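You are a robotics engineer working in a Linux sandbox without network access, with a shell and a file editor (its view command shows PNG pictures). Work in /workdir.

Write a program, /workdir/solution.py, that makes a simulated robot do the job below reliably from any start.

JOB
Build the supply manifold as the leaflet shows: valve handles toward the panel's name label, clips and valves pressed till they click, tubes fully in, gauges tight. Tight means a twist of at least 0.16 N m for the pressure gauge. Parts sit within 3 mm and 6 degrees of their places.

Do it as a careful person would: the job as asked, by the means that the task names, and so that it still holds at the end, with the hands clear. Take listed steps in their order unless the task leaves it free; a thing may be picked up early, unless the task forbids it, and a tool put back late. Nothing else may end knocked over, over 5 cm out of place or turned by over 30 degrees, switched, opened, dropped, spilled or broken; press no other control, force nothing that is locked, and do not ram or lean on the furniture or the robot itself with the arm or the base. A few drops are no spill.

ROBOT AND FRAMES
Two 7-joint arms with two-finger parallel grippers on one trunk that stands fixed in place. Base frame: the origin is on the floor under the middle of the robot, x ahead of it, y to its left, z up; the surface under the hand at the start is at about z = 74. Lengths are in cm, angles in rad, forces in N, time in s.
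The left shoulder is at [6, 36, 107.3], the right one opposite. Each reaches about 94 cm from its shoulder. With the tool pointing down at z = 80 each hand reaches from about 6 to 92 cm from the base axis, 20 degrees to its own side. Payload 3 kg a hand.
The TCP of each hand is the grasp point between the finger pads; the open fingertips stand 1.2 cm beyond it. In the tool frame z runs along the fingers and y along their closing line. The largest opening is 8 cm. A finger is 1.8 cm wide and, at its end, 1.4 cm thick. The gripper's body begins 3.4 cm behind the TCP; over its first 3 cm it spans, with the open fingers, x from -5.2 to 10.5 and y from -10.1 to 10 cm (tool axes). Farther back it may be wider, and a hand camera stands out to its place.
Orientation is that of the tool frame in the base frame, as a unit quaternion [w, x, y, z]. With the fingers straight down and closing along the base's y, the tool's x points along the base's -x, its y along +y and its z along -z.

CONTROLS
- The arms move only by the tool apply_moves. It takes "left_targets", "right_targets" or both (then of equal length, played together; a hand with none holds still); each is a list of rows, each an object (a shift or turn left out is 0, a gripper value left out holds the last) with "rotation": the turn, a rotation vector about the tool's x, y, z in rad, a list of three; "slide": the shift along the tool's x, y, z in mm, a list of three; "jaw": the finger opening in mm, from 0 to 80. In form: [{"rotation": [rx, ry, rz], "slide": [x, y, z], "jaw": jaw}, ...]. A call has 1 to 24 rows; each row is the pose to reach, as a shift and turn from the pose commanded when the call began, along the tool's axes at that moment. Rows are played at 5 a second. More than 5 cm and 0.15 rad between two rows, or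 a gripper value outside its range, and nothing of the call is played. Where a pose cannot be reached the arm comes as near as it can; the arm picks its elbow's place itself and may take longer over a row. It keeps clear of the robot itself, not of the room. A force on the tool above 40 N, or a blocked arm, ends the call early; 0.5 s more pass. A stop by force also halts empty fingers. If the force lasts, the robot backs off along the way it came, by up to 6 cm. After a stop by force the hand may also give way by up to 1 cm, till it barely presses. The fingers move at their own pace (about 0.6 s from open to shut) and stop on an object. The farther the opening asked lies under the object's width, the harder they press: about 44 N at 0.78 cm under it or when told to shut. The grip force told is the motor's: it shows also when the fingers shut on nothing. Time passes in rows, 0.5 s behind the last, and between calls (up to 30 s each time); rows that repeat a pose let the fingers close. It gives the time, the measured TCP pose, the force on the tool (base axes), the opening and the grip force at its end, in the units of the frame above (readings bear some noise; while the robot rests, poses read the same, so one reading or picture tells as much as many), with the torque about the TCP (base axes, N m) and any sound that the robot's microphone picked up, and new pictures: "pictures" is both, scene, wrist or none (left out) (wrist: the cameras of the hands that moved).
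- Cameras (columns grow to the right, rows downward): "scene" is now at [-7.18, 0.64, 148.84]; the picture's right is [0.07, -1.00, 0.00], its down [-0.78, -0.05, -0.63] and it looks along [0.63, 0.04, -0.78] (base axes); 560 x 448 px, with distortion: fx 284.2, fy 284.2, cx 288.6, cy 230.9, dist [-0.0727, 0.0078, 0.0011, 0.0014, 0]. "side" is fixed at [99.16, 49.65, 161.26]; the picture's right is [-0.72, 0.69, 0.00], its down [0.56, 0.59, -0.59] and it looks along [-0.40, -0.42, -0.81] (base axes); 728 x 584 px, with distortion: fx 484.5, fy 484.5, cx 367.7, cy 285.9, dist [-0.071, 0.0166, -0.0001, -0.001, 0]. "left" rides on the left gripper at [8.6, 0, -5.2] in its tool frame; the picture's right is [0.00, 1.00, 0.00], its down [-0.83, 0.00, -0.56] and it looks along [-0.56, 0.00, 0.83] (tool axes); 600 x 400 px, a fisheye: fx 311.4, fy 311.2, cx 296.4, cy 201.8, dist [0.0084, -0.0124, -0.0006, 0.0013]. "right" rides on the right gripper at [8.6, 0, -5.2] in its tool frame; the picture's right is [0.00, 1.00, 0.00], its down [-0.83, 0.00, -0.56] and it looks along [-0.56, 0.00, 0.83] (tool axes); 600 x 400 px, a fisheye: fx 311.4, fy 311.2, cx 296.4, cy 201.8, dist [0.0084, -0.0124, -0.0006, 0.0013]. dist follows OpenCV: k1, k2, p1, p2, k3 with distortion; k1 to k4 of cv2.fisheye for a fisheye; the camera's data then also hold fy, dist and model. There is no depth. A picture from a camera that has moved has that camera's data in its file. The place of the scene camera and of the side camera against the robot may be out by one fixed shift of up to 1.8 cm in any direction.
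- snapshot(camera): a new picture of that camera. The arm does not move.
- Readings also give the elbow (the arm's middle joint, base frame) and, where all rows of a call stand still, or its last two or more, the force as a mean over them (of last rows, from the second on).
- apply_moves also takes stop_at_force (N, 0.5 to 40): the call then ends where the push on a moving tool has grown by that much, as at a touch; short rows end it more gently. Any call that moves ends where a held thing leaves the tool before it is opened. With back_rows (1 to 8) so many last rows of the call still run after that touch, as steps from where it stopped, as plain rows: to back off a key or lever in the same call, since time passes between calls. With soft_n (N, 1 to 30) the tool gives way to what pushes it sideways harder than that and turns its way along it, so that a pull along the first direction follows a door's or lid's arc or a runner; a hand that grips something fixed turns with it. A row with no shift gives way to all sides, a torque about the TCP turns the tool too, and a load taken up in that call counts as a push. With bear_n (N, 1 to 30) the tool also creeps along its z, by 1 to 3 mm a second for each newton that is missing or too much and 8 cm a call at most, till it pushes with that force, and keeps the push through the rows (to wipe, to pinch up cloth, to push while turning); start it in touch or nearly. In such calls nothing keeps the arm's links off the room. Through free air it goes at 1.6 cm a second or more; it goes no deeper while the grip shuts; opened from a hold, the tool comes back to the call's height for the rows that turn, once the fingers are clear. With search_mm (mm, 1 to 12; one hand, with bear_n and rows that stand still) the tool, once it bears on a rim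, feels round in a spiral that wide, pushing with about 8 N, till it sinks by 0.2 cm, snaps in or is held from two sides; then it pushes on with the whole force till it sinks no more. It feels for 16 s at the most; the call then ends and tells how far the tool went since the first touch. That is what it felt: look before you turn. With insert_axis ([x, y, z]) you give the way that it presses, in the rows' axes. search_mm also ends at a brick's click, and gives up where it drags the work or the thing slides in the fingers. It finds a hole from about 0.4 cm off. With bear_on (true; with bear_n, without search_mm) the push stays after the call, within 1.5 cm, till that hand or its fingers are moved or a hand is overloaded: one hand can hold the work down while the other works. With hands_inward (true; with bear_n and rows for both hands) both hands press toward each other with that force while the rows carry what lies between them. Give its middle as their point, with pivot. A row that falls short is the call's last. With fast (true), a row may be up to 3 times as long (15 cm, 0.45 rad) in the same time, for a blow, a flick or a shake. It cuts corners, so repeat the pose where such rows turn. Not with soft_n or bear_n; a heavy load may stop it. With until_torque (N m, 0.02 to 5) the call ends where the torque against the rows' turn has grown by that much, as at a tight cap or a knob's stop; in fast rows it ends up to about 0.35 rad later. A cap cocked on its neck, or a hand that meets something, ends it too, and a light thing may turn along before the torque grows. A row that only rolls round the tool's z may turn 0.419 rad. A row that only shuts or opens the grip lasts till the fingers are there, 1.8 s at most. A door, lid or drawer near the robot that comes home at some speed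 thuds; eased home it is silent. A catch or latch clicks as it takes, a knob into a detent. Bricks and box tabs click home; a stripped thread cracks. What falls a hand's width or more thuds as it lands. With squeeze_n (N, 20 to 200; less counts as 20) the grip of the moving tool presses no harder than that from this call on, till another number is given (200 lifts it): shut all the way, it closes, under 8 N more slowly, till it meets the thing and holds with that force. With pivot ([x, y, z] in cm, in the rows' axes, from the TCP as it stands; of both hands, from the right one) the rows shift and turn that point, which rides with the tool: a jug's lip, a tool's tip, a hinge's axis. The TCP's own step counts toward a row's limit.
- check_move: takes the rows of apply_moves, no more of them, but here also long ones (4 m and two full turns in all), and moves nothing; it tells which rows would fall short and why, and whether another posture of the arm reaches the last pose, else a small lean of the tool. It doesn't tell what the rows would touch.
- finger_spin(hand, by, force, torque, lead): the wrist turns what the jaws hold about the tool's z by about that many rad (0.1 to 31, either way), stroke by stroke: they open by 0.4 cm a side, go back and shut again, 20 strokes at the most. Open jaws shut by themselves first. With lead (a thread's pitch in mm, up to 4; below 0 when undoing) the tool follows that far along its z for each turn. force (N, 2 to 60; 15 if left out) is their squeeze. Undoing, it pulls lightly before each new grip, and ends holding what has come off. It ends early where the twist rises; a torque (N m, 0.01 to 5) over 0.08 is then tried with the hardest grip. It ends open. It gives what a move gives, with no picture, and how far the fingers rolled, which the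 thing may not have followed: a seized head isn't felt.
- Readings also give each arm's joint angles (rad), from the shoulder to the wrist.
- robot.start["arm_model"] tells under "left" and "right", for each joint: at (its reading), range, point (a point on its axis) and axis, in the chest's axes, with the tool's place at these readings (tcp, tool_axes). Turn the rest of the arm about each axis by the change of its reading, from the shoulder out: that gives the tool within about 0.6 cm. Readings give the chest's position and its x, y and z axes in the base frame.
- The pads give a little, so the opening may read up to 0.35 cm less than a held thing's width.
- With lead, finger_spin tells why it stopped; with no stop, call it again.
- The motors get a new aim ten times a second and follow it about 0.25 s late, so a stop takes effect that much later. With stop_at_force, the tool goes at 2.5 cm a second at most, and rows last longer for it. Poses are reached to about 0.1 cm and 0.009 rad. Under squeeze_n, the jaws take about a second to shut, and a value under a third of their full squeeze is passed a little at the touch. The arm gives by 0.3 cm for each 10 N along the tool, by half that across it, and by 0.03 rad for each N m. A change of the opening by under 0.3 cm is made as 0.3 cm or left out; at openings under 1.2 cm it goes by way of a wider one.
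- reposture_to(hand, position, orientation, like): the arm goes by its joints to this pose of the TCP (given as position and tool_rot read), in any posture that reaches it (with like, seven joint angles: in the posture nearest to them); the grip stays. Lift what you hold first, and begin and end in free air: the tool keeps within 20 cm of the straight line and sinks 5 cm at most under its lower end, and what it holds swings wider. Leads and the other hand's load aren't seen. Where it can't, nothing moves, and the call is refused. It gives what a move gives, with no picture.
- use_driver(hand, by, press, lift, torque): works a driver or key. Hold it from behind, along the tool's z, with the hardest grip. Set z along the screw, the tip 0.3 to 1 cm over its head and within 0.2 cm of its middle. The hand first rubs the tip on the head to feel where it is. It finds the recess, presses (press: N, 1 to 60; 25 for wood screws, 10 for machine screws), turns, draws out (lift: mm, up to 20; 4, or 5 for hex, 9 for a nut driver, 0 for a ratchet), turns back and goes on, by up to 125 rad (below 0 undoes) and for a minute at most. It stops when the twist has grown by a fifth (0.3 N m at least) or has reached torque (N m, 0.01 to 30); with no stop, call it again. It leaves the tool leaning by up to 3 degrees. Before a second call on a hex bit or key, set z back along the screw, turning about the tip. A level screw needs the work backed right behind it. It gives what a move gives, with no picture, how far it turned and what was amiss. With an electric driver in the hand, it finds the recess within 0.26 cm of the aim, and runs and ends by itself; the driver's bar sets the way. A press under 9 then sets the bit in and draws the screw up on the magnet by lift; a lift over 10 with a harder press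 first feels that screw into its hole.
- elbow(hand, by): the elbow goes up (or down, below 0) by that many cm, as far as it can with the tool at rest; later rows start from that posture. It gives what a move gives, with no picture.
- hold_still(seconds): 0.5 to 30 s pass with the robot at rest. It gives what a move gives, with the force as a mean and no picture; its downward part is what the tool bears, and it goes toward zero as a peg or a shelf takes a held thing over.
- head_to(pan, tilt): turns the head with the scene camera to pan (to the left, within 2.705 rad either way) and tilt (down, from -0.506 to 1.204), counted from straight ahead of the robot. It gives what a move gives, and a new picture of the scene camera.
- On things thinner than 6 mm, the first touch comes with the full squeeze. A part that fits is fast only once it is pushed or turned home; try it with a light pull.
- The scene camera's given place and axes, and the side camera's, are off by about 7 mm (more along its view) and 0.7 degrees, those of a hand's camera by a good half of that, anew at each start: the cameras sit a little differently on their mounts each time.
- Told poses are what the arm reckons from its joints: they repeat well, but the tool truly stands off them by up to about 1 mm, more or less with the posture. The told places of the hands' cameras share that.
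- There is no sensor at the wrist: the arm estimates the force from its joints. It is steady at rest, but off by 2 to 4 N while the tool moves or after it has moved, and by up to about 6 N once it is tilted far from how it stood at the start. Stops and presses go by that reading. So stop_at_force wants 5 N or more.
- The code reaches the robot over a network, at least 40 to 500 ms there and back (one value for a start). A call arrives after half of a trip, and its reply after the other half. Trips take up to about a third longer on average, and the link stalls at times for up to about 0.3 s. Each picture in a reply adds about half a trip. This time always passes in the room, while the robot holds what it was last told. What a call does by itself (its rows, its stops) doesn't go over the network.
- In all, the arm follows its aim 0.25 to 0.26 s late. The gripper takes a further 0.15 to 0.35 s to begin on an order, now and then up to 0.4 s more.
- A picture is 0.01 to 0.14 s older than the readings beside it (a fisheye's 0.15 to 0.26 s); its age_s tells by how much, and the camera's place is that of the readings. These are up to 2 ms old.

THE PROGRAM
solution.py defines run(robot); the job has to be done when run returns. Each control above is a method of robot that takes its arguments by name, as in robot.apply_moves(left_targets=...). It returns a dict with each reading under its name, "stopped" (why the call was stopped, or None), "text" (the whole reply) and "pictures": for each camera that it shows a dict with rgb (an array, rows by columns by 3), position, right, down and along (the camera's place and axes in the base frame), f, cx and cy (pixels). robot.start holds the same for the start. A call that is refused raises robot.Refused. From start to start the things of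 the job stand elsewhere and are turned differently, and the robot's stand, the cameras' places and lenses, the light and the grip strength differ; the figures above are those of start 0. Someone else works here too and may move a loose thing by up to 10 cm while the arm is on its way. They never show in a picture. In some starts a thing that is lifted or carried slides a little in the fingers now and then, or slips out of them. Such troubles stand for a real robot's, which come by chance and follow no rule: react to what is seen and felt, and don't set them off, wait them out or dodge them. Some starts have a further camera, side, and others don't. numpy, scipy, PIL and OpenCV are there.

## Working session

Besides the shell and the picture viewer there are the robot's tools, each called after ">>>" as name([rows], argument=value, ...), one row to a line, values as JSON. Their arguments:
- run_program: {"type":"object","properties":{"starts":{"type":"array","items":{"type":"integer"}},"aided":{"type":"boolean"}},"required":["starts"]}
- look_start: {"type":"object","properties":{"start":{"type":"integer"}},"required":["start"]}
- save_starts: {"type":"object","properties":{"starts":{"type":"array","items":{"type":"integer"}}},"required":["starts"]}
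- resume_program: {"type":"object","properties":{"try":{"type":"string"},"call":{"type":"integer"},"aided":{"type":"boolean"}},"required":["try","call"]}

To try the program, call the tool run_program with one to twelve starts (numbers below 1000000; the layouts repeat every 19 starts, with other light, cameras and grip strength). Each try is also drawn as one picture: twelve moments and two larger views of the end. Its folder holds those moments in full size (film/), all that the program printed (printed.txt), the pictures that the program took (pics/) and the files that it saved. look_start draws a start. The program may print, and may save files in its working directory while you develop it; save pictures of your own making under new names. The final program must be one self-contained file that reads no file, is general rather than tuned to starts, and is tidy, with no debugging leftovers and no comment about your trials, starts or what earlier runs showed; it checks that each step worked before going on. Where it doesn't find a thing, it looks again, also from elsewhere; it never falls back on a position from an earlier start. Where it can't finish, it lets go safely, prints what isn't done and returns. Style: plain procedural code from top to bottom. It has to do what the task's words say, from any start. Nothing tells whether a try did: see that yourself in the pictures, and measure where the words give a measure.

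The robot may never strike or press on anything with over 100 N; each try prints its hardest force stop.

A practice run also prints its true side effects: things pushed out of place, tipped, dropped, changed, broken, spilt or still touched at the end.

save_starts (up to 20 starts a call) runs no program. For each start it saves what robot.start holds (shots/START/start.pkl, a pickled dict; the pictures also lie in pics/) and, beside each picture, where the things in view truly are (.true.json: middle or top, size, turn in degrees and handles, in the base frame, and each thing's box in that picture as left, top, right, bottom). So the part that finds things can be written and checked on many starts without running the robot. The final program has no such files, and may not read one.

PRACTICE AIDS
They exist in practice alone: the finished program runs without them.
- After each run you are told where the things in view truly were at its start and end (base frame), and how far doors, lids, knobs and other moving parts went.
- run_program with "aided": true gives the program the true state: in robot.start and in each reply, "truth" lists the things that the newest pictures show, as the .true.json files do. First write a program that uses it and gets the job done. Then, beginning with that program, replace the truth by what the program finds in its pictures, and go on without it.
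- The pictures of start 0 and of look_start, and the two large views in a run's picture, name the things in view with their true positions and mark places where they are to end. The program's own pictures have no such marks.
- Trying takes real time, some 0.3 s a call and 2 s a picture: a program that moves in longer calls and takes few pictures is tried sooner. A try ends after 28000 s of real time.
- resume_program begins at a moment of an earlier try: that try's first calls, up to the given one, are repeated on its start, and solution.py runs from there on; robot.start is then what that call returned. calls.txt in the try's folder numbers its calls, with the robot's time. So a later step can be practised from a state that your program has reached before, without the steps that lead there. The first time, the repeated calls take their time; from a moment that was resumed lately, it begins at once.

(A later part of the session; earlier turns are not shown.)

```bash
cd /workdir; cat src/h_look.py
```

```text
# ---------------------------------------------------------------- looking

CAMERA = frame((8.6, 0, -5.2), (-0.563, 0, 0.8265), Y)
STOCK = {"header": {"red": 1, "blue": 1}, "tube": {"red": 3, "blue": 3}, "gauge": {None: 2},
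         "valve": {"red": 3, "blue": 3}, "clip": {None: 4}}
UNSEEN = TABLE + 8.6


def look(arm):
    """A new view from a hand's camera."""
    hands = np.concatenate([hand_solids(tool_pose(which), opening(which), which == arm) for which in ARMS])
    loads = [(hold.thing, placed(hold.thing.pose, hold.thing.solids, 0.2)) for hold in state.holds.values()]
    for _, solids in loads:
        solids["colour"] = COLOURS.index("other")
    view = new_view(arm, state.robot.snapshot(camera=arm)["pictures"][arm], hands, loads)
    return read_colours(view) if arm in state.gain else view


def view_pose(target, distance, bearing, slant):
    """The tool pose at which its camera looks at the target, `slant` off the vertical."""
    turned = turn(Z, bearing) @ turn(Y, 0.598 - slant) @ DOWN
    camera = turned @ CAMERA
    return moved(turned, np.asarray(target) - camera[..., :3, 2] * distance - camera[..., :3, 3])


def look_from(arm, poses, enough=99):
    """Views from those of the tool poses that the hand gets to."""
    views = []
    for where in poses:
        clear = room_around(obstacles(), where[None], carried_points(arm))[0] >= 0.3
        if len(views) < enough and clear and posture(arm, where[None])[1][0] > 0.05:
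            try:
                travel(arm, where)
                views.append(look(arm))
            except Setback as setback:
                print("A view is left out:", setback)
    return views


def free_arms(target):
    """The arms that hold nothing, the nearer first."""
    return sorted(set(ARMS) - set(state.holds), key=lambda arm: norm(state.model[arm].points[0] - target))


def look_round(target, distance=24):
    """Views of a place from several sides."""
    views = []
    for arm in free_arms(target):
        if len(views) < 4:
            bearings = SIDE[arm] * np.array([1.0, 0.0, -1.0, -2.0, -3.0])
            views += look_from(arm, [*view_pose(target, distance, bearings, 0.55), view_pose(target, distance + 4, 0, 0.1)])
    return views


def tour():
    """Views of the whole table: from high up, round the middle, round each side, and from straight above."""
    stations = [(26, 30, 42, 0, 0.35), (30, 4, 42, -0.4, 0.45)]
    stations += [(21, 3, 30, bearing, 0.5) for bearing in (0.9, -0.2, -1.5, -2.8)]
    stations += [(22, 34, 32, bearing, 0.55) for bearing in (-3, -2, -1, 0, 1)]
    stations += [(36, 30, 29, 0, 0.3), (22, 44, 29, 0, 0.15), (8, 34, 29, 0, 0.15), (16, 20, 29, 0, 0.15)]
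    views = []
    for arm, side in SIDE.items():
        views += look_from(arm, [view_pose((state.front + x, state.middle + side * y, TABLE + 2), distance, side * bearing, slant)
                                 for x, y, distance, bearing, slant in stations])
        travel(arm, rest_pose(arm))
    return views


def lay_ground(level):
    """Starts the ground afresh at a level, with the walls and the stand behind the leaflet."""
    xs, ys = (CORNER[:, None, None] + CELL * np.indices(CELLS)).astype(np.float32)
    state.ground = np.where((ys > state.left - 1) | (xs > state.back - 1), 200, level).astype(np.float32)
    for leaflet in (thing for thing in state.things if thing.kind == "leaflet"):
        x, y, _ = leaflet.pose[:3, 3]
        across = (xs - x) * leaflet.pose[0, 1] + (ys - y) * leaflet.pose[1, 1]
        behind = (xs - x) * leaflet.pose[1, 1] - (ys - y) * leaflet.pose[0, 1]
        slope = np.minimum(TABLE + 1 + (behind + 1.5) / math.tan(LEAN), TABLE + 28)
        state.ground = np.maximum(state.ground, np.where((np.abs(across) < 22) & (behind > -1.5), slope, 0)).astype(np.float32)


def look_ahead():
    """Finds the table and the leaflet with the head's camera."""
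    for pan, tilt in ((0, 0.9), (0.1, 0.8), (-0.1, 1.0)):
        picture = command("head_to", pan=pan, tilt=tilt)["pictures"]["scene"]
        state.gain["scene"] = white_balance([picture["rgb"]])
        view = read_colours(new_view("scene", picture))
        if find_table(view):
            state.things = find_leaflet(view)
            if state.things:
                return
    raise Setback("the table with the leaflet is not in sight")


def survey():
    """Finds everything on the table, and how the hands' cameras sit on their mounts."""
    look_ahead()
    leaflet = state.things[0]
    lay_ground(UNSEEN)
    views = tour()
    for arm in ARMS:
        state.gain[arm] = white_balance([view.rgb for view in views if view.camera == arm])
    views = [read_colours(view) for view in views]
    find(evidence(views), views, "panel", {None: 1})
    if state.things[-1].kind != "panel":
        raise Setback("the panel is not in sight")
    state.panel = state.things[-1]
    refine(views, [state.panel], (), (10, 8, 6, 4, 3), [flat_prior(state.panel)], calibrate=True)
    refine(best_views(views, leaflet, 10), [leaflet], [state.panel], (16, 12, 8, 5, 3))
    volume = evidence(views)
    lay_ground(TABLE)
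    mark_cloth(volume)
    for kind, wanted in {"board": {None: 2}, **STOCK}.items():
        find(volume, views, kind, wanted)
    mark_pegs()
    for _ in range(2):
        refine(views, state.things[1:], [leaflet], (3, 2), [belief(thing, 0.5) for thing in state.things[1:]], calibrate=True)
    if lacking():
        search()


def belief(thing, give):
    """The prior of a known thing."""
    if thing.mounted:
        home = state.panel.pose @ thing.home
        return prior(thing, home, home, [0.12, 0.1, 0.03, 0.008, 0.04 / thing.size, 0.12 / thing.size])
    return resting_prior(thing, give) if thing.kind in PARTS else flat_prior(thing, give)


def loose_parts():
    return [thing for thing in standing() if thing.kind in PARTS and not thing.mounted]


def forget(things):
    """Drops things from what is known; till they are found again, the hands keep high near their places."""
    state.things = [thing for thing in state.things if not among(thing, things)]
    state.lost += things


def lacking():
    """How many parts of each kind and colour have no known place."""
    counts = {kind: {colour: count - sum((thing.kind, thing.colour) == (kind, colour) for thing in state.things)
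                     for colour, count in wanted.items()} for kind, wanted in STOCK.items()}
    return {kind: {colour: count for colour, count in wanted.items() if count > 0}
            for kind, wanted in counts.items() if max(wanted.values()) > 0}


def take_stock(views, hints):
    """Checks the known things against new views, and searches these for the parts that are lacking."""
    if not fit_panel(views, 1.0):
        find_panel(views)
    forget(astray(views, loose_parts(), loose_parts()))
    volume = evidence(views) if lacking() else None
    for kind, wanted in lacking().items():
        known = len(state.things)
        find(volume, views, kind, wanted, [hint.pose for hint in hints if hint.kind == kind])
        astray(views, state.things[known:], state.things[known:])


def search(hints=()):
    """Looks for the lost things: round their last places first, then all over the table."""
    hints, spots = [*state.lost, *hints], [thing.pose[:2, 3] for thing in state.lost]
    ground, raised = state.ground, np.maximum(state.ground, UNSEEN)
    try:
        while spots:
            spot = np.clip(spots[0], (state.front + 5, state.right + 5), (state.front + 50, state.left - 10))
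            spots = [other for other in spots[1:] if norm(other - spot) > 12]
            state.ground = raised
            views = look_round(np.append(spot, TABLE + 2), 30)
            state.ground = ground
            take_stock(views, hints)
        if lacking():
            state.ground = raised
            views = tour()
            state.ground = ground
            take_stock(views, hints)
    finally:
        state.ground, state.lost = ground, []


def astray(views, things, updated=()):
    """Those of the things that the views show not to be in their places; the `updated` keep their fitted poses."""
    things, gone = [thing for thing in things if best_views(views, thing, 1)], []
    if not things:
        return []
    before = [thing.pose for thing in things]
    others = [thing for thing in standing() if not among(thing, things)]
    found = refine(views, things, others, (8, 6, 4, 3), [belief(thing, 0.2) for thing in things])
    for index, thing in enumerate(things):
        thing.support, thing.border = support(found, index)
        if not among(thing, updated):
            thing.pose = before[index]
        if thing.border > 25 and thing.support < (LIKELY if among(thing, updated) else 0.25):
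            gone.append(thing)
        elif thing.border > 8 and thing.support < 0.25 and bareness(views, thing) > 0.35:
            gone.append(thing)
    return gone


def check_surroundings(views, target):
    """Checks that the loose parts still are where they were, and fits the target's pose anew."""
    gone = astray(views, loose_parts(), [target])
    if gone:
        forget(gone)
        raise Setback(f"a {gone[0].kind} is no longer where it was")


def handle_offset(views, valve):
    """How far along its axis a valve's handle sits from the middle of its body."""
    found, ends = refine(views, [valve], neighbours(valve), (4, 3, 3), [belief(valve, 0.2)]), np.zeros((2, 2, 2))
    for edges in found:
        along, handle = edges.normals @ valve.pose[:3, 2], edges.owners == len(valve.solids) - 1
        trust = edges.clear * edges.worth * (np.abs(along) > 0.8) / (1 + (edges.offsets / 2.5) ** 4)
        np.add.at(ends, (1 * handle, 1 * (along > 0)), np.stack([trust * edges.offsets * edges.pixel, trust], 1))
    (body_low, body_high), (handle_low, handle_high) = ends[..., 0] / (ends[..., 1] + 0.2)
    return (handle_high - handle_low - body_high + body_low) / 2


def tell_ends(valve):
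    """Looks straight across a lying valve to tell its ends apart: the handle sits a little nearer the lower one."""
    across = np.cross(Z, valve.pose[:3, 2])
    bearing = math.atan2(across[1], across[0]) + math.pi * (across @ valve.pose[:3, 1] < 0)
    stations = [(0, 0.45), (0, 0.15), (math.pi, 0.0), (1.57, 0.0), (-1.57, 0.0), (0.8, 0.0), (-0.8, 0.0)]
    poses = [view_pose(valve.pose[:3, 3], distance, bearing + swing, slant)
             for distance in (19, 23, 28) for swing, slant in stations]
    views = []
    for arm in free_arms(valve.pose[:3, 3]):
        views = views or look_from(arm, poses, 2)
    check_surroundings(views, valve)
    if handle_offset(views, valve) > 0:
        valve.pose = valve.pose @ FLIP
    valve.top_known = True


def carry_panel(before):
    """Lets the mounted parts follow the panel from its former pose."""
    for thing in state.things:
        if thing.mounted:
            thing.pose = state.panel.pose @ inverse(before) @ thing.pose


def fit_panel(views, give):
    """Fits the panel to the views; tells whether they bear it out."""
    panel = state.panel
    for reaches in ((10, 7, 5), (4, 3, 3)):
        before = panel.pose
        panel.support, panel.border = support(refine(views, [panel], neighbours(panel), reaches, [flat_prior(panel, give)]))
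        carry_panel(before)
    return panel.support > 0.35 or panel.border < 40


def find_panel(views):
    """Finds the panel again, after someone has moved it."""
    panel, tried = state.panel, []
    for where, _ in itertools.islice(flat_guesses(evidence(views), "panel"), 12):
        if norm(where[:3, 3] - panel.pose[:3, 3]) < 25 or tried:
            before, panel.pose = panel.pose, where
            carry_panel(before)
            fit_panel(views, 3.0)
            fit_panel(views, 3.0)
            tried.append((panel.support * (panel.border > 40), panel.pose))
    share, where = max(tried, key=lambda entry: entry[0], default=(0, panel.pose))
    before, panel.pose = panel.pose, where
    carry_panel(before)
    if share < LIKELY:
        raise Setback("the panel is not in sight")


PADS = np.array([(x, 0, z) for x in (-0.7, 0, 0.7) for z in (-0.3, 0.3, 0.9)])


def pinched(hold, tool):
    """Whether both pads would touch the held part as it is placed now."""
    solids = placed(hold.thing.pose, hold.thing.solids)
    return all(distance_to(solids, place(tool, PADS + side * hold.width / 2 * Y)).min() < 0.25 for side in (-1, 1))


def fit_held(arm, views):
    """Measures how a part sits in the fingers; a slide is believed only where it fits the views clearly better.

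    One camera always has the same sight of the part, so its small corrections are not added up.
    """
    hold, tool = state.holds[arm], tool_pose(arm)
    thing, expected = hold.thing, tool @ hold.correction @ inverse(hold.grasp)
    slides = combinations(shift(x=np.array([0, 0.6, -0.6])), shift(z=np.array([0, 0.6, -0.6])),
                          turn(Y, np.array([0, 0.3, -0.3])))
    slides = sorted(slides, key=lambda slide: norm(move_vector(slide) * [1, 1, 1, 2, 2, 2]))
    trials = [(np.eye(4), [0.12, 0.04, 0.06, 0.02, 0.05, 0.02], (12, 9, 7, 5, 4, 4), 0.0)]
    trials += [(slide, [0.3, 0.05, 0.3, 0.04, 0.15, 0.04], (16, 12, 9, 7, 5, 4, 4), 0.12) for slide in slides]
    tried = [(0.25, thing.pose)]
    for slide, spreads, reaches, handicap in trials:
        if max(share for share, _ in tried) < SURE:
            thing.pose = tool @ slide @ inverse(tool) @ expected
            found = refine(views, [thing], neighbours(thing, 25), reaches, [prior(thing, thing.pose, tool, spreads)])
            tried.append(((support(found)[0] - handicap) * pinched(hold, tool), thing.pose))
    thing.support, thing.pose = max(tried, key=lambda entry: entry[0])
    distance, angle = gap(expected, thing.pose)
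    slid = distance + 3 * angle > 0.55
    hold.grasp = inverse(thing.pose) @ tool
    hold.correction = np.eye(4) if slid or len(views) > 1 else inverse(tool) @ expected @ hold.grasp
    hold.doubtful = len(views) == 1 and (hold.doubtful or slid or thing.support < 0.45)


def side_views(arm):
    """Views of what one hand holds, from the other hand's camera."""
    other, target = OTHER[arm], state.holds[arm].thing.pose[:3, 3]
    bearings = SIDE[other] * np.array([-1.4, -0.7, -2.1, 0.0])
    poses = np.concatenate([view_pose(target, distance, bearings, 0.95) for distance in (27, 33)])
    apart = distance_to(carried_solids(arm), place(poses, PALM_POINTS[::4])).min(1)
    views = look_from(other, poses[apart > 5], 2)
    travel(other, rest_pose(other))
    return views
```

```bash
cd /workdir; for s in 192 208; do echo == $s; grep -v '^  #' runs/018_start$s/log.txt | cut -c1-260 | sed -n '1,200p' | grep -v '^fit_panel\|^astray' | tail -45; done
```

```text
== 192
== checkpoint 197
plan_step: 0.2s cost 3.2 clip at [ 36.64 -33.88  75.36] r[  6.8 -19.  -32. ] right w5.80 grasp [ 0.67 -0.    0.82] r[  -0. -165.   -0.] lean 12 way None mounting True goal [ 53.51 -19.04  80.4 ] r[  0.    0.  -86.9]
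!! travel: no clear way for the right hand
!! pick: no clear way for the right hand
!! advance: no clear way for the right hand
== checkpoint 199
plan_step: 0.2s cost 3.2 clip at [ 36.64 -33.88  75.36] r[  6.8 -19.  -32. ] right w5.80 grasp [ 0.67 -0.    0.82] r[  -0. -165.   -0.] lean 12 way None mounting True goal [ 53.51 -19.04  80.4 ] r[  0.    0.  -86.9]
!! travel: no clear way for the right hand
!! pick: no clear way for the right hand
!! advance: no clear way for the right hand
== checkpoint 201
plan_step: 0.2s cost 3.2 clip at [ 36.64 -33.88  75.36] r[  6.8 -19.  -32. ] right w5.80 grasp [ 0.67 -0.    0.82] r[  -0. -165.   -0.] lean 12 way None mounting True goal [ 53.51 -19.04  80.4 ] r[  0.    0.  -86.9]
!! travel: no clear way for the right hand
!! pick: no clear way for the right hand
!! advance: no clear way for the right hand
== checkpoint 203
plan_step: 0.2s cost 3.2 clip at [ 36.64 -33.88  75.36] r[  6.8 -19.  -32. ] right w5.80 grasp [ 0.67 -0.    0.82] r[  -0. -165.   -0.] lean 12 way None mounting True goal [ 53.51 -19.04  80.4 ] r[  0.    0.  -86.9]
!! travel: no clear way for the right hand
!! pick: no clear way for the right hand
!! advance: no clear way for the right hand
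== checkpoint 205
plan_step: 0.2s cost 3.2 clip at [ 36.64 -33.88  75.36] r[  6.8 -19.  -32. ] right w5.80 grasp [ 0.67 -0.    0.82] r[  -0. -165.   -0.] lean 12 way None mounting True goal [ 53.51 -19.04  80.4 ] r[  0.    0.  -86.9]
!! travel: no clear way for the right hand
!! pick: no clear way for the right hand
!! advance: no clear way for the right hand
== checkpoint 207
plan_step: 0.2s cost 3.2 clip at [ 36.64 -33.88  75.36] r[  6.8 -19.  -32. ] right w5.80 grasp [ 0.67 -0.    0.82] r[  -0. -165.   -0.] lean 12 way None mounting True goal [ 53.51 -19.04  80.4 ] r[  0.    0.  -86.9]
!! travel: no clear way for the right hand
!! pick: no clear way for the right hand
!! advance: no clear way for the right hand
== checkpoint 209
plan_step: 0.2s cost 3.2 clip at [ 36.64 -33.88  75.36] r[  6.8 -19.  -32. ] right w5.80 grasp [ 0.67 -0.    0.82] r[  -0. -165.   -0.] lean 12 way None mounting True goal [ 53.51 -19.04  80.4 ] r[  0.    0.  -86.9]
!! travel: no clear way for the right hand
!! pick: no clear way for the right hand
!! advance: no clear way for the right hand
== checkpoint 211
plan_step: 0.2s cost 3.2 clip at [ 36.64 -33.88  75.36] r[  6.8 -19.  -32. ] right w5.80 grasp [ 0.67 -0.    0.82] r[  -0. -165.   -0.] lean 12 way None mounting True goal [ 53.51 -19.04  80.4 ] r[  0.    0.  -86.9]
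!! travel: no clear way for the right hand
!! pick: no clear way for the right hand
!! advance: no clear way for the right hand
== checkpoint 213
plan_step: 0.2s cost 3.2 clip at [ 36.64 -33.88  75.36] r[  6.8 -19.  -32. ] right w5.80 grasp [ 0.67 -0.    0.82] r[  -0. -165.   -0.] lean 12 way None mounting True goal [ 53.51 -19.04  80.4 ] r[  0.    0.  -86.9]
!! travel: no clear way for the right hand
!! pick: no clear way for the right hand
!! advance: no clear way for the right hand
== 208
!! advance: no clear way for the right hand
== checkpoint 245
plan_step: 0.4s cost 7.5 clip at [41.86 30.13 74.89] r[-126.1   -2.3 -126.4] right w5.80 grasp [ 1.19  0.   -0.43] r[-90.   -0.  155.9] lean 30 way ('[-0.    0.    0.85] r[127.3 127.3   0. ]', 2.8) mounting True goal [67.68 -6.55 80.41] r[-0.  0. -8.]
!! travel: no clear way for the right hand
!! pick: no clear way for the right hand
!! advance: no clear way for the right hand
== checkpoint 247
plan_step: 0.4s cost 7.5 clip at [41.86 30.13 74.89] r[-126.1   -2.3 -126.4] right w5.80 grasp [ 1.19  0.   -0.43] r[-90.   -0.  155.9] lean 30 way ('[-0.    0.    0.85] r[127.3 127.3   0. ]', 2.8) mounting True goal [67.68 -6.55 80.41] r[-0.  0. -8.]
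!! travel: no clear way for the right hand
!! pick: no clear way for the right hand
!! advance: no clear way for the right hand
== checkpoint 249
plan_step: 0.4s cost 7.5 clip at [41.86 30.13 74.89] r[-126.1   -2.3 -126.4] right w5.80 grasp [ 1.19  0.   -0.43] r[-90.   -0.  155.9] lean 30 way ('[-0.    0.    0.85] r[127.3 127.3   0. ]', 2.8) mounting True goal [67.68 -6.55 80.41] r[-0.  0. -8.]
!! travel: no clear way for the right hand
!! pick: no clear way for the right hand
!! advance: no clear way for the right hand
== checkpoint 251
plan_step: 0.4s cost 7.5 clip at [41.86 30.13 74.89] r[-126.1   -2.3 -126.4] right w5.80 grasp [ 1.19  0.   -0.43] r[-90.   -0.  155.9] lean 30 way ('[-0.    0.    0.85] r[127.3 127.3   0. ]', 2.8) mounting True goal [67.68 -6.55 80.41] r[-0.  0. -8.]
!! travel: no clear way for the right hand
!! pick: no clear way for the right hand
!! advance: no clear way for the right hand
== checkpoint 253
plan_step: 0.3s cost 7.5 clip at [41.86 30.13 74.89] r[-126.1   -2.3 -126.4] right w5.80 grasp [ 1.19  0.   -0.43] r[-90.   -0.  155.9] lean 30 way ('[-0.    0.    0.85] r[127.3 127.3   0. ]', 2.8) mounting True goal [67.68 -6.55 80.41] r[-0.  0. -8.]
!! travel: no clear way for the right hand
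!! pick: no clear way for the right hand
!! advance: no clear way for the right hand
== checkpoint 255
plan_step: 0.3s cost 7.5 clip at [41.86 30.13 74.89] r[-126.1   -2.3 -126.4] right w5.80 grasp [ 1.19  0.   -0.43] r[-90.   -0.  155.9] lean 30 way ('[-0.    0.    0.85] r[127.3 127.3   0. ]', 2.8) mounting True goal [67.68 -6.55 80.41] r[-0.  0. -8.]
!! travel: no clear way for the right hand
!! pick: no clear way for the right hand
!! advance: no clear way for the right hand
== checkpoint 257
plan_step: 0.4s cost 7.5 clip at [41.86 30.13 74.89] r[-126.1   -2.3 -126.4] right w5.80 grasp [ 1.19  0.   -0.43] r[-90.   -0.  155.9] lean 30 way ('[-0.    0.    0.85] r[127.3 127.3   0. ]', 2.8) mounting True goal [67.68 -6.55 80.41] r[-0.  0. -8.]
!! travel: no clear way for the right hand
!! pick: no clear way for the right hand
!! advance: no clear way for the right hand
== checkpoint 259
plan_step: 0.3s cost 7.5 clip at [41.86 30.13 74.89] r[-126.1   -2.3 -126.4] right w5.80 grasp [ 1.19  0.   -0.43] r[-90.   -0.  155.9] lean 30 way ('[-0.    0.    0.85] r[127.3 127.3   0. ]', 2.8) mounting True goal [67.68 -6.55 80.41] r[-0.  0. -8.]
!! travel: no clear way for the right hand
!! pick: no clear way for the right hand
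!! advance: no clear way for the right hand
== checkpoint 261
plan_step: 0.4s cost 7.5 clip at [41.86 30.13 74.89] r[-126.1   -2.3 -126.4] right w5.80 grasp [ 1.19  0.   -0.43] r[-90.   -0.  155.9] lean 30 way ('[-0.    0.    0.85] r[127.3 127.3   0. ]', 2.8) mounting True goal [67.68 -6.55 80.41] r[-0.  0. -8.]
!! travel: no clear way for the right hand
!! pick: no clear way for the right hand
```

```bash
cd /workdir; cat rep.py lib.py build.py; for s in 192 208; do echo == $s; n=$(grep -n -m1 '!! travel' runs/018_start$s/log.txt | cut -d: -f1); grep -n '!! ' runs/018_start$s/log.txt | head -8 | cut -c1-200; done
```

```text
"""offline replay helpers for executor runs"""
from lib import *
from crop import picfiles
def records(run):
    out={}
    with open(f'/workdir/runs/{run}/views.pkl','rb') as f:
        while True:
            try: r=pickle.load(f); out[r['n']]=r
            except EOFError: return out
def things_of(light):
    out=[]
    for t in light:
        n=new_thing(t['kind'],t['colour'],t['pose']); vars(n).update(t); out.append(n)
    return out
def open_state(run,n=None):
    fs=sorted(glob.glob(f'/workdir/runs/{run}/state*.pkl')); f=[x for x in fs if n is None or int(x[-8:-4])<=n][-1:] or fs[:1]
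    d=pickle.load(open(f[0],'rb')); vars(state).update(d); state.things=things_of(d['things']); state.panel=state.things[d['panel']]; state.lost=[]
    state.ground=(cv2.imdecode(d['ground'],-1)/100+70).astype(np.float32); state.steps=leaflet_steps()
    for s,i in zip(state.steps,d['parts']): s.part=None if i is None else state.things[i]
    state.holds={a:SimpleNamespace(**dict(h,thing=state.things[h['thing']])) for a,h in d['holds'].items()}
_cache={}
def view_at(run,n,world=True):
    """the view n; with world, also the state as it was when that was taken"""
    if run not in _cache: _cache[run]=records(run),picfiles(run)
    r=_cache[run][0][n]
    if world:
        open_state(run,n); state.things=things_of(r['things']); state.panel=[t for t in state.things if t.kind=='panel'][0]; state.mount=dict(r['mount'])
        state.holds={a:SimpleNamespace(thing=state.things[i],grasp=g,width=w) for a,(i,g,w) in r['holds'].items()}
        state.reply={}
        for a,T in r['tool'].items():
            x,y,z,w=Rotation.from_matrix(T[:3,:3]).as_quat(); state.reply[a+'_position']=T[:3,3]; state.reply[a+'_tool_rot']=[w,x,y,z]
    v=new_view(r['arm'],load_pic(_cache[run][1][n]),r['hands'],[(state.things[i] if world else None,s) for i,s in r['loads']]); v.n=n
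    return read_colours(v)
def flat(v,T,w,res):
    xs,ys=np.meshgrid(np.arange(-w*res,w*res+1)/res,-np.arange(-w*res,w*res+1)/res)
    P=place(T,np.stack([xs,ys,0*xs],-1).reshape(-1,3)).reshape(xs.shape+(3,)); c,r=project(v,P)
    return cv2.remap((v.rgb*state.gain[v.camera]).clip(0,255).astype(np.uint8),c.astype(np.float32),r.astype(np.float32),cv2.INTER_CUBIC)
def save(ims,cols,name='a',gamma=1.0):
    ims=list(ims)
    while len(ims)%cols: ims.append(0*ims[0])
    im=np.vstack([np.hstack(ims[i:i+cols]) for i in range(0,len(ims),cols)])
    cv2.imwrite(f'/workdir/v/{name}.png',(255*(im[...,::-1]/255)**gamma).astype(np.uint8))
"""dev: loads the solution's parts into this module"""
import glob as _g, os as _o
for _f in sorted(_g.glob('/workdir/src/[a-w]_*.py')):
    exec(compile(open(_f).read(),_f,'exec'))
import json,pickle,glob,time,sys
from PIL import Image
from montage import montage
def load_pic(path):
    d=json.load(open(path[:-4]+'.json')); d['rgb']=np.array(Image.open(path).convert('RGB')); d['path']=path
    return d
def truth_of(n):
    for cam in ('scene','side','left','right'):
        p=f'/workdir/shots/{n%19}/pics/000_{cam}.true.json'
        if _o.path.exists(p):
            t=json.load(open(p))['things']
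            if len(t)>=16: return t
    return json.load(open(f'/workdir/shots/{n%19}/pics/000_scene.true.json'))['things']
PAL=np.array([(40,140,60),(235,205,160),(255,170,0),(255,0,255),(255,0,0),(0,60,255),(0,0,0),(255,255,255),(128,128,128)],float)
def reset():
    state.mount={k:np.eye(4) for k in ('left','right','scene')}; state.gain={}
    state.table=np.array([box((80,0,73),(90,150,2),'green')],SOLID)
TOLD=frame((8.68,0,-5.11),(-0.563,0,0.8265),Y)
def run_views(run):
    """views of a run that saved shots.pkl"""
    d=f'/workdir/runs/{run}'
    S=pickle.load(open(d+'/shots.pkl','rb'))
    fs=[f for f in sorted(glob.glob(d+'/pics/*.png')) if ('left' in f or 'right' in f) and '/000_' not in f]
    pics=[load_pic(f) for f in fs]; views=[]
    for s in S:
        p=min(pics,key=lambda p:norm(np.subtract(p['position'],s['position']))+norm(np.subtract(p['along'],s['along']))) if 'rgb' not in s else s
        hands=np.concatenate([hand_solids(s['tool'][a],s['opening'][a],a==s['arm']) for a in ARMS])
        v=new_view(s['arm'],p,hands); v.tag=s.get('tag'); v.meta=s; views.append(v)
    for a in ARMS:
        if any(v.camera==a for v in views): state.gain[a]=white_balance([v.rgb for v in views if v.camera==a])
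    for v in views: read_colours(v)
    return views
def truth_things(n,tilt=2):
    out=[]
    for t in truth_of(n):
        c=np.array(t['centre']);R=turn(Z,math.radians(t['yaw']));name=t['name'];col=name.split()[0]
        if t['tilt']>tilt: continue
        if 'panel' in name: out.append(new_thing('panel',None,shift(c[0],c[1],74)@R))
        elif 'header' in name: out.append(new_thing('header',col,shift(c[0],c[1],c[2]-1.12)@R))
        elif 'tube' in name: out.append(new_thing('tube',col,shift(*c)@R))
        elif 'clip' in name: out.append(new_thing('clip',None,shift(*c)@R))
        elif 'gauge' in name: out.append(new_thing('gauge',None,shift(*c)@R))
        elif 'valve' in name: out.append(new_thing('valve',col,shift(*c)@R@shift(y=0.65)))
    return out
def overlay(view,things,others=(),scale=2,crop=None,flip=True,reach=2):
    solids,firsts=scenery([*things,*others]); e=expected_edges(view,things,solids,firsts)
    im=np.sqrt(view.light).clip(0,255).astype(np.uint8)
    im=cv2.resize(im,None,fx=scale,fy=scale,interpolation=cv2.INTER_CUBIC)
    if len(e.points):
        find_edges(e,reach); c,r=project(view,e.points)
        for x,y,o,k in zip(c,r,e.offsets,e.clear):
            col=(255,0,255) if k<0.15 else (0,255,0) if abs(o)<0.8 else (255,255,0) if o>0 else (0,255,255)
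            cv2.circle(im,(int(((x+0.5)*scale-0.5)*16),int(((y+0.5)*scale-0.5)*16)),14,col,-1,cv2.LINE_AA,4)
    if crop is not None:
        c,r=project(view,np.array([crop[0]])); h=crop[1]*scale
        im=cv2.getRectSubPix(im,(2*h,2*h),(float(c[0]*scale),float(r[0]*scale)))
    return im[::-1,::-1].copy() if flip else im
def show_pose(T): 
    return f"{np.round(T[:3,3],2)} yaw {math.degrees(math.atan2(T[1,0],T[0,0])):.1f} tilt {math.degrees(math.acos(min(1,T[2,2]))):.1f}"
RUNS={**{n:f'013_start{n}' for n in (3,7,8)},**{n:f'014_start{n}' for n in (0,1,2,4,5,6,9,10,11,12,13,14)},**{n:f'015_start{n}' for n in (15,16,17,18)}}
def open_run(n,close=False):
    reset(); views=run_views(RUNS[n])
    f=sorted(glob.glob(f'/workdir/runs/{RUNS[n]}/pics/*_scene.png'))[-1]
    v=new_view('scene',load_pic(f),None); state.gain['scene']=white_balance([v.rgb]); read_colours(v); find_table(v); state.scene=v
    state.things=[]
    return [v for v in views if close or v.tag!='close']
np.set_printoptions(linewidth=220,suppress=True,legacy='1.25')
def calibrate_truth(n,views):
    """calibrates mounts on the true panel; gives the true things"""
    th=truth_things(n); panel=[t for t in th if t.kind=='panel'][0]
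    refine(views,[panel],(),(12,10,8,6,4,3,3),[(panel,panel.pose,[3,3,0.1,0.003,0.003,0.2])],True)
    return th
def rectified(views,T,w,h,res=20,med=True):
    """median picture on the plane z=0 of pose T, x right, y up"""
    xs,ys=np.meshgrid(np.arange(-w*res,w*res+1)/res,-np.arange(-h*res,h*res+1)/res)
    P=place(T,np.stack([xs,ys,0*xs],-1).reshape(-1,3)).reshape(xs.shape+(3,))
    st=[]
    for v in views:
        c,r=project(v,P); ok=(sample(open_pixels(v),c,r)>0)&(norm(P-v.told[:3,3])<45)
        im=np.sqrt(sample(v.light,c,r)); im[~ok]=np.nan
        if ok.any(): st.append(im)
    import warnings
    with warnings.catch_warnings():
        warnings.simplefilter('ignore'); im=np.nan_to_num(np.nanmedian(st,0)).clip(0,255).astype(np.uint8)
    im=im.copy()
    for k in range(-int(w),int(w)+1):
        x=int((k+w)*res); cv2.line(im,(x,0),(x,12 if k%5==0 else 5),(255,255,0),1)
        if k%5==0: cv2.putText(im,str(k),(x-8,26),0,0.45,(255,255,0),1)
    for k in range(-int(h),int(h)+1):
        y=int((h-k)*res); cv2.line(im,(0,y),(12 if k%5==0 else 5,y),(255,255,0),1)
        if k%5==0: cv2.putText(im,str(k),(14,y+4),0,0.45,(255,255,0),1)
    return im
"""python3 build.py [--final] [--order 0,1,2] [--resume RUN CALL] [--extra file] [--quiet]"""
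import sys,glob,base64
a=sys.argv[1:]
s='\n\n\n'.join(open(f).read().strip() for f in sorted(glob.glob('/workdir/src/[a-w]_*.py')))+'\n'
if '--final' not in a:
    s+=open('/workdir/src/x_dev.py').read()
    s+=f"\nORDER={eval('['+a[a.index('--order')+1]+']') if '--order' in a else None}\nOVERLAYS={'--quiet' not in a}\nRESUME=None\n"
    if '--resume' in a:
        run,call=a[a.index('--resume')+1:][:2]
        s+=f"RESUME={base64.b64encode(open(f'/workdir/runs/{run}/state{int(call):04d}.pkl','rb').read())!r}\nRESUME_CALL={int(call)}\n"
    if '--extra' in a: s+=open(a[a.index('--extra')+1]).read()
open('/workdir/solution.py','w').write(s); compile(s,'solution.py','exec'); print(len(s.split('\n')),'lines')
== 192
303:!! travel: no clear way for the right hand
304:!! pick: no clear way for the right hand
305:!! advance: no clear way for the right hand
310:!! travel: no clear way for the right hand
311:!! pick: no clear way for the right hand
312:!! advance: no clear way for the right hand
317:!! travel: no clear way for the right hand
318:!! pick: no clear way for the right hand
== 208
224:!! travel: the left hand did not get to its aim (it fell short)
348:!! travel: the right hand did not get to its aim (it fell short)
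385:!! travel: no clear way for the right hand
386:!! pick: no clear way for the right hand
387:!! advance: no clear way for the right hand
392:!! travel: no clear way for the right hand
393:!! pick: no clear way for the right hand
394:!! advance: no clear way for the right hand
```

```bash
cd /workdir; sed -n 285,312p runs/018_start192/log.txt | cut -c1-330; echo; sed -n 215,228p runs/018_start208/log.txt | cut -c1-400;  sed -n 340,392p runs/018_start208/log.txt | cut -c1-330
```

```text
  #179 287.1 apply l 2r [ 0.3 -0.2  3.6] 0.0 j-1  -> p=[52.19, 5.32, 81.34] F=[-2.6, -0.6, 14.5] M=[0.32, -0.16, 0.02] o=5.76 g=34.7 | heard: snap
press: False
  #180 288.1 apply l 2r [-0.1 -0.4 -5.2] 0.0 j-1  -> p=[52.19, 5.32, 81.34] F=[2.7, -4.6, 1.0] M=[0.29, -0.27, 0.07] o=5.76 g=34.8 | 
  #181 289.1 apply l 2r [-0.5  0.2 -0.1] 0.0 j-1  -> p=[52.19, 5.32, 81.34] F=[2.5, -2.3, 1.8] M=[0.32, -0.37, 0.02] o=5.76 g=35.1 | 
  #182 look left pic 183
fit_held: clip sup 0.75 moved in tool [-0.01 -0.02  0.  ] r[-0.  -2.2 -0.5] now [52.17  5.31 80.46] r[ -1.4  -1.7 -86.5] T[err [ 0.01 -0.03 -0.06] dyaw -179 tilt 2/1 z 80.4]
  #183 291.0 apply l 5r [0. 0. 0.] 0.0 j67.0  -> p=[52.1, 5.32, 81.23] F=[1.28, -1.32, 0.26] M=[0.16, 0.03, -0.03] o=6.76 g=0.1 | 
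  #184 293.0 apply l 7r [ -0.  -0. -50.] 0.0 j-1  -> p=[52.12, 5.49, 86.24] F=[0.3, -0.5, -1.4] M=[0.02, 0.1, 0.01] o=6.76 g=0.0 | 
  #185 look left pic 186
fit_panel: sup 0.88/323 moved [ 0.03  0.03 -0.  ] r[0. 0. 0.]
sits_on_seat: True sup 0.91/65 off [ 0.05 -0.   -0.02] r[ 0.3 -1.1  0.2] T[err [-0.   -0.03 -0.  ] dyaw -180 tilt 1/0 z 80.4] panel T[err [0.05 0.05 0.03] dyaw 0 tilt 0/0 z 77.4]
mount: DONE clip off seat [0. 0. 0.] r[0. 0. 0.] in panel [-12.2   -3.8    6.33] r[0. 0. 0.] t=293.0
== checkpoint 185
plan_step: 0.2s cost 3.2 clip at [ 36.64 -33.88  75.36] r[  6.8 -19.  -32. ] right w5.80 grasp [ 0.67 -0.    0.82] r[  -0. -165.   -0.] lean 12 way None mounting True goal [ 53.51 -19.04  80.4 ] r[  0.    0.  -86.9]
  #186 297.0 apply l 14r [ 325.2 -142.6 -249.1] 1.51 j-1  -> p=[36.05, 38.0, 110.08] F=[0.9, -0.5, -0.7] M=[0.11, 0.11, 0.02] o=6.76 g=0.1 | 
  #187 298.9 apply r 6r [ 106.7  -26.8 -135.9] 0.06 j-1  -> p=[51.96, -21.94, 99.99] F=[1.0, -1.5, 0.5] M=[0.24, 0.35, -0.13] o=2.71 g=0.1 | 
  #188 300.2 repos r  {'position': [51.96, -21.94, 99.99], 'orientation': [0.0, 0.0, 1.0, -0.0], 'like': [0.3, -0.11, 0.0, 2.39, -0.01, 0.86, 0.3]} -> p=[51.91, -21.94, 99.97] F=[0.5, 0.0, 0.6] M=[0.0, 0.18, -0.06] o=2.71 g=0.1 | 
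  #189 301.7 apply r 4r [  -0.7   -1.  -100.3] 0.0 j-1  -> p=[51.97, -22.01, 110.05] F=[0.3, -2.9, 1.0] M=[0.41, 0.1, -0.18] o=2.71 g=0.1 | 
!! travel: no clear way for the right hand
!! pick: no clear way for the right hand
!! advance: no clear way for the right hand
== checkpoint 189
plan_step: 0.1s cost 3.2 clip at [ 36.64 -33.88  75.36] r[  6.8 -19.  -32. ] right w5.80 grasp [ 0.67 -0.    0.82] r[  -0. -165.   -0.] lean 12 way None mounting True goal [ 53.51 -19.04  80.4 ] r[  0.    0.  -86.9]
  #190 303.4 apply r 4r [ -0.5   0.5 100.5] 0.0 j-1  -> p=[52.07, -21.95, 100.01] F=[1.1, -2.7, 1.9] M=[0.22, 0.26, -0.12] o=2.71 g=0.0 | 
  #191 304.8 apply r 4r [  0.3  -0.1 -99.9] 0.01 j-1  -> p=[52.01, -21.98, 109.97] F=[-1.3, -0.5, 0.9] M=[0.06, 0.07, -0.2] o=2.71 g=0.0 | 
!! travel: no clear way for the right hand
!! pick: no clear way for the right hand
!! advance: no clear way for the right hand

  #138 270.6 apply l 19r [  25.  -238.2 -125.3] 2.12 j-1  -> p=[36.0, 37.99, 109.99] F=[1.0, 1.5, 0.0] M=[-0.12, 0.06, 0.0] o=3.8 g=0.1 | 
side_views: 2
fit_panel: sup 0.82/383 moved [0.04 0.05 0.02] r[-0. -0.  0.]
fit_held: clip sup 0.39 moved in tool [ 0.21  0.07 -0.15] r[-0.4  4.5 -0.6] now [44.88  5.4  82.03] r[-1.2 -5.  -6.8] T?
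  #139 273.3 apply r 5r [-1.4 -0.9  0.9] 0.09 j-1 {'stop_at_force': 9} -> p=[44.44, 5.68, 82.71] F=[0.5, -0.8, -0.7] M=[0.04, 0.08, 0.04] o=5.75 g=33.4 | 
  #140 look right pic 141
fit_panel: sup 0.78/98 moved [-0.04 -0.05 -0.02] r[-0.  0. -0.]
fit_held: clip sup 0.40 moved in tool [-0.08  0.    0.03] r[ 0.2 -2.6 -0.3] now [44.56  5.53 81.86] r[ 0.6  2.5 -7.8] DOUBT T?
  #141 276.7 apply l 10r [  36.  -324.   144.1] 0.36 j-1  -> p=[33.41, 14.88, 99.75] F=[1.1, 1.0, -0.5] M=[-0.12, 0.18, 0.01] o=3.8 g=0.0 | left hand out of reach, approached as far as the arm can: row 7 (row 7: the arm would meet the other arm; short by 2.3 cm and 0.035 rad)
!! travel: the left hand did not get to its aim (it fell short)
  #142 280.4 apply l 14r [-79.2  67.   39.3] 1.47 j-1  -> p=[41.7, 22.24, 99.14] F=[1.8, 0.3, -0.1] M=[-0.12, 0.11, -0.11] o=3.8 g=0.0 | 
  #143 look left pic 144
  #144 283.3 apply l 8r [-37.3 109.1  13.7] 0.7 j-1  -> p=[53.15, 20.17, 99.17] F=[1.3, -0.9, 1.1] M=[-0.01, 0.23, -0.09] o=3.8 g=0.1 | 
  #145 look left pic 146
  #215 look left pic 216
fit_held: clip sup 0.89 moved in tool [0.01 0.   0.02] r[-0.2  1.8 -0.5] now [ 52.19 -19.64  79.55] r[   2.4    0.7 -122.1] T?
pick: DONE
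  #216 418.2 apply l 14r [  90.4 -157.7  -48.6] 1.15 j-1  -> p=[44.03, -3.14, 85.27] F=[1.5, 1.4, 1.0] M=[-0.15, 0.23, 0.01] o=5.75 g=33.1 | 
  #217 look left pic 218
fit_panel: sup 0.88/125 moved [-0.01 -0.08  0.01] r[-0.1  0.  -0.1]
fit_held: clip sup 0.33 moved in tool [ 0.05 -0.    0.01] r[ 0.3 -0.5  0.4] now [43.63 -3.08 84.4 ] r[ 0.4  0.7 -8.2] DOUBT T?
  #218 421.6 apply r 11r [ 46.6 347.9 120.1] 0.35 j-1  -> p=[33.11, -16.07, 102.51] F=[0.8, -0.6, 0.4] M=[0.1, 0.09, 0.05] o=2.48 g=0.1 | right hand out of reach, approached as far as the arm can: row 7 (row 7: the arm would meet the other arm; short by 2.6 cm and 0.035 rad)
!! travel: the right hand did not get to its aim (it fell short)
  #219 425.3 apply r 14r [-75.  -28.9  28.9] 1.51 j-1  -> p=[40.69, -19.81, 101.69] F=[-1.2, -0.8, 1.1] M=[-0.02, -0.06, 0.07] o=2.48 g=0.0 | 
  #220 look right pic 221
  #221 428.0 apply r 7r [ -37.4 -109.8   14.6] 0.7 j-1  -> p=[52.27, -17.75, 101.67] F=[-1.4, 0.0, -0.9] M=[-0.07, -0.05, -0.05] o=2.48 g=0.1 | 
  #222 look right pic 223
  #223 433.1 apply r 19r [  58.7  242.7 -109.9] 2.12 j-1  -> p=[36.0, -38.02, 109.98] F=[0.1, 0.7, 0.3] M=[-0.09, 0.17, 0.07] o=2.48 g=0.1 | 
side_views: 2
fit_panel: sup 0.88/568 moved [-0.05  0.    0.02] r[-0.  0. -0.]
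fit_held: clip sup 0.39 moved in tool [-0.02  0.    0.01] r[-0.  -0.3 -0. ] now [43.6  -3.06 84.4 ] r[ 0.4  1.  -8.2] T?
  #224 436.0 apply l 6r [-0.5  1.2 24.6] 0.02 j-1 {'stop_at_force': 9} -> p=[43.9, -3.21, 82.86] F=[0.2, -0.5, 0.9] M=[0.04, 0.05, 0.1] o=5.75 g=32.9 | 
  #225 look left pic 226
fit_panel: sup 0.86/123 moved [ 0.03  0.02 -0.01] r[-0. -0.  0.]
fit_held: clip sup 0.47 moved in tool [-0.02  0.   -0.  ] r[-0.1  0.2  0. ] now [43.47 -3.15 81.97] r[ 0.  -0.2 -8.1] T?
line_up: DONE
  #226 439.2 apply l 6r [ 0.3  0.  16.5] 0.0 j-1 {'stop_at_force': 8} -> p=[43.92, -3.24, 81.48] F=[1.6, 1.4, 1.8] M=[-0.14, 0.23, 0.12] o=5.75 g=32.8 | stopped in row 6 (left hand): the force on the tool changed by as much as was asked; the commanded pose now lies on the row's line, as far along as the tool got
  #227 440.4 apply l 2r [ 0.2 -0.3  3.6] 0.0 j-1  -> p=[43.96, -3.24, 81.46] F=[0.1, 2.1, 11.0] M=[-0.14, 0.26, 0.09] o=5.75 g=33.5 | 
  #228 441.6 apply l 2r [-0.  -0.4  3.6] 0.0 j-1  -> p=[43.96, -3.24, 81.45] F=[-2.1, 3.9, 18.2] M=[-0.12, 0.31, 0.14] o=5.75 g=32.6 | 
  #229 442.9 apply l 2r [-0.4 -0.6  3.6] 0.0 j-1  -> p=[43.92, -3.2, 81.34] F=[-4.7, 6.5, 24.9] M=[-0.1, 0.24, 0.1] o=5.75 g=33.2 | heard: snap
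press: False
  #230 444.1 apply l 2r [-0.9 -0.8 -9.2] 0.0 j-1  -> p=[43.92, -3.19, 81.34] F=[3.9, -3.2, 0.5] M=[-0.19, 0.09, 0.09] o=5.75 g=33.3 | 
  #231 445.3 apply l 2r [0.5 0.3 0.1] 0.0 j-1  -> p=[43.92, -3.19, 81.34] F=[3.8, -3.3, 0.5] M=[-0.18, 0.09, 0.1] o=5.75 g=33.3 | 
  #232 446.5 apply l 2r [0.5 0.3 0.1] 0.0 j-1  -> p=[43.92, -3.19, 81.34] F=[1.0, -1.7, 2.0] M=[-0.21, 0.06, 0.06] o=5.75 g=33.0 | 
  #233 look left pic 234
fit_held: clip sup 0.39 moved in tool [-0.  0.  0.] r[-0.1  0.3  0.1] now [43.5  -3.13 80.45] r[-0.3 -0.9 -8.2] DOUBT T?
  #234 449.5 apply l 5r [0. 0. 0.] 0.0 j67.0  -> p=[43.92, -3.1, 81.25] F=[1.08, 0.04, 1.27] M=[0.11, 0.07, 0.03] o=6.75 g=0.1 | 
  #235 451.7 apply l 7r [  0.   0. -50.] 0.0 j-1  -> p=[43.96, -3.05, 86.23] F=[0.7, 1.8, 0.3] M=[-0.18, 0.09, -0.14] o=6.75 g=0.0 | 
  #236 look left pic 237
fit_panel: sup 0.89/104 moved [ 0.02 -0.03 -0.  ] r[ 0.  0. -0.]
sits_on_seat: True sup 0.71/66 off [-0.03  0.    0.01] r[ 0.1 -0.9 -0.5] T? panel T[err [ 0.02 -0.1   0.03] dyaw 0 tilt 0/0 z 77.4]
mount: DONE clip off seat [0. 0. 0.] r[0. 0. 0.] in panel [-12.2   -3.8    6.33] r[0. 0. 0.] t=451.7
== checkpoint 236
plan_step: 0.4s cost 7.5 clip at [41.86 30.13 74.89] r[-126.1   -2.3 -126.4] right w5.80 grasp [ 1.19  0.   -0.43] r[-90.   -0.  155.9] lean 30 way ('[-0.    0.    0.85] r[127.3 127.3   0. ]', 2.8) mounting True goal [67.68 -6.55 80.41] r[-0.  0. -8.]
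  #237 456.8 apply l 15r [ -72.7 -200.7 -120. ] 1.72 j-1  -> p=[39.96, 17.89, 98.36] F=[2.0, 1.4, 0.4] M=[-0.17, 0.11, 0.0] o=6.75 g=0.0 | 
  #238 460.4 apply l 14r [222.7 -41.  -65.5] 1.6 j-1  -> p=[35.97, 37.93, 110.03] F=[0.9, 0.6, 0.6] M=[-0.11, 0.22, 0.03] o=6.75 g=0.0 | 
  #239 463.0 apply r 8r [-160.6  159.2  100.2] 0.01 j-1  -> p=[51.97, -21.97, 99.98] F=[0.3, -0.5, 0.6] M=[0.01, 0.05, 0.12] o=2.48 g=0.1 | 
  #240 466.2 repos r  {'position': [51.97, -21.97, 99.98], 'orientation': [-0.0, -0.0, 1.0, 0.0], 'like': [0.29, -0.1, 0.0, 2.39, 0.01, 0.86, 0.29]} -> p=[51.94, -21.97, 99.98] F=[0.2, 0.2, 0.2] M=[-0.12, 0.04, 0.26] o=2.48 g=0.0 | 
  #241 468.0 apply r 4r [   0.2    0.3 -100.2] 0.01 j-1  -> p=[51.97, -22.0, 110.03] F=[1.4, 0.6, 0.1] M=[-0.07, 0.14, -0.04] o=2.48 g=0.0 | 
!! travel: no clear way for the right hand
!! pick: no clear way for the right hand
!! advance: no clear way for the right hand
== checkpoint 241
plan_step: 0.4s cost 7.5 clip at [41.86 30.13 74.89] r[-126.1   -2.3 -126.4] right w5.80 grasp [ 1.19  0.   -0.43] r[-90.   -0.  155.9] lean 30 way ('[-0.    0.    0.85] r[127.3 127.3   0. ]', 2.8) mounting True goal [67.68 -6.55 80.41] r[-0.  0. -8.]
  #242 470.4 apply r 4r [  0.1   0.4 100.3] 0.01 j-1  -> p=[52.0, -21.99, 99.94] F=[-0.3, -0.7, 0.1] M=[-0.05, -0.06, 0.02] o=2.48 g=0.1 | 
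  #243 472.2 apply r 4r [   0.4    0.1 -100.6] 0.0 j-1  -> p=[51.93, -21.98, 110.01] F=[0.0, -0.6, 0.0] M=[0.04, 0.1, -0.04] o=2.48 g=0.1 | 
!! travel: no clear way for the right hand
```

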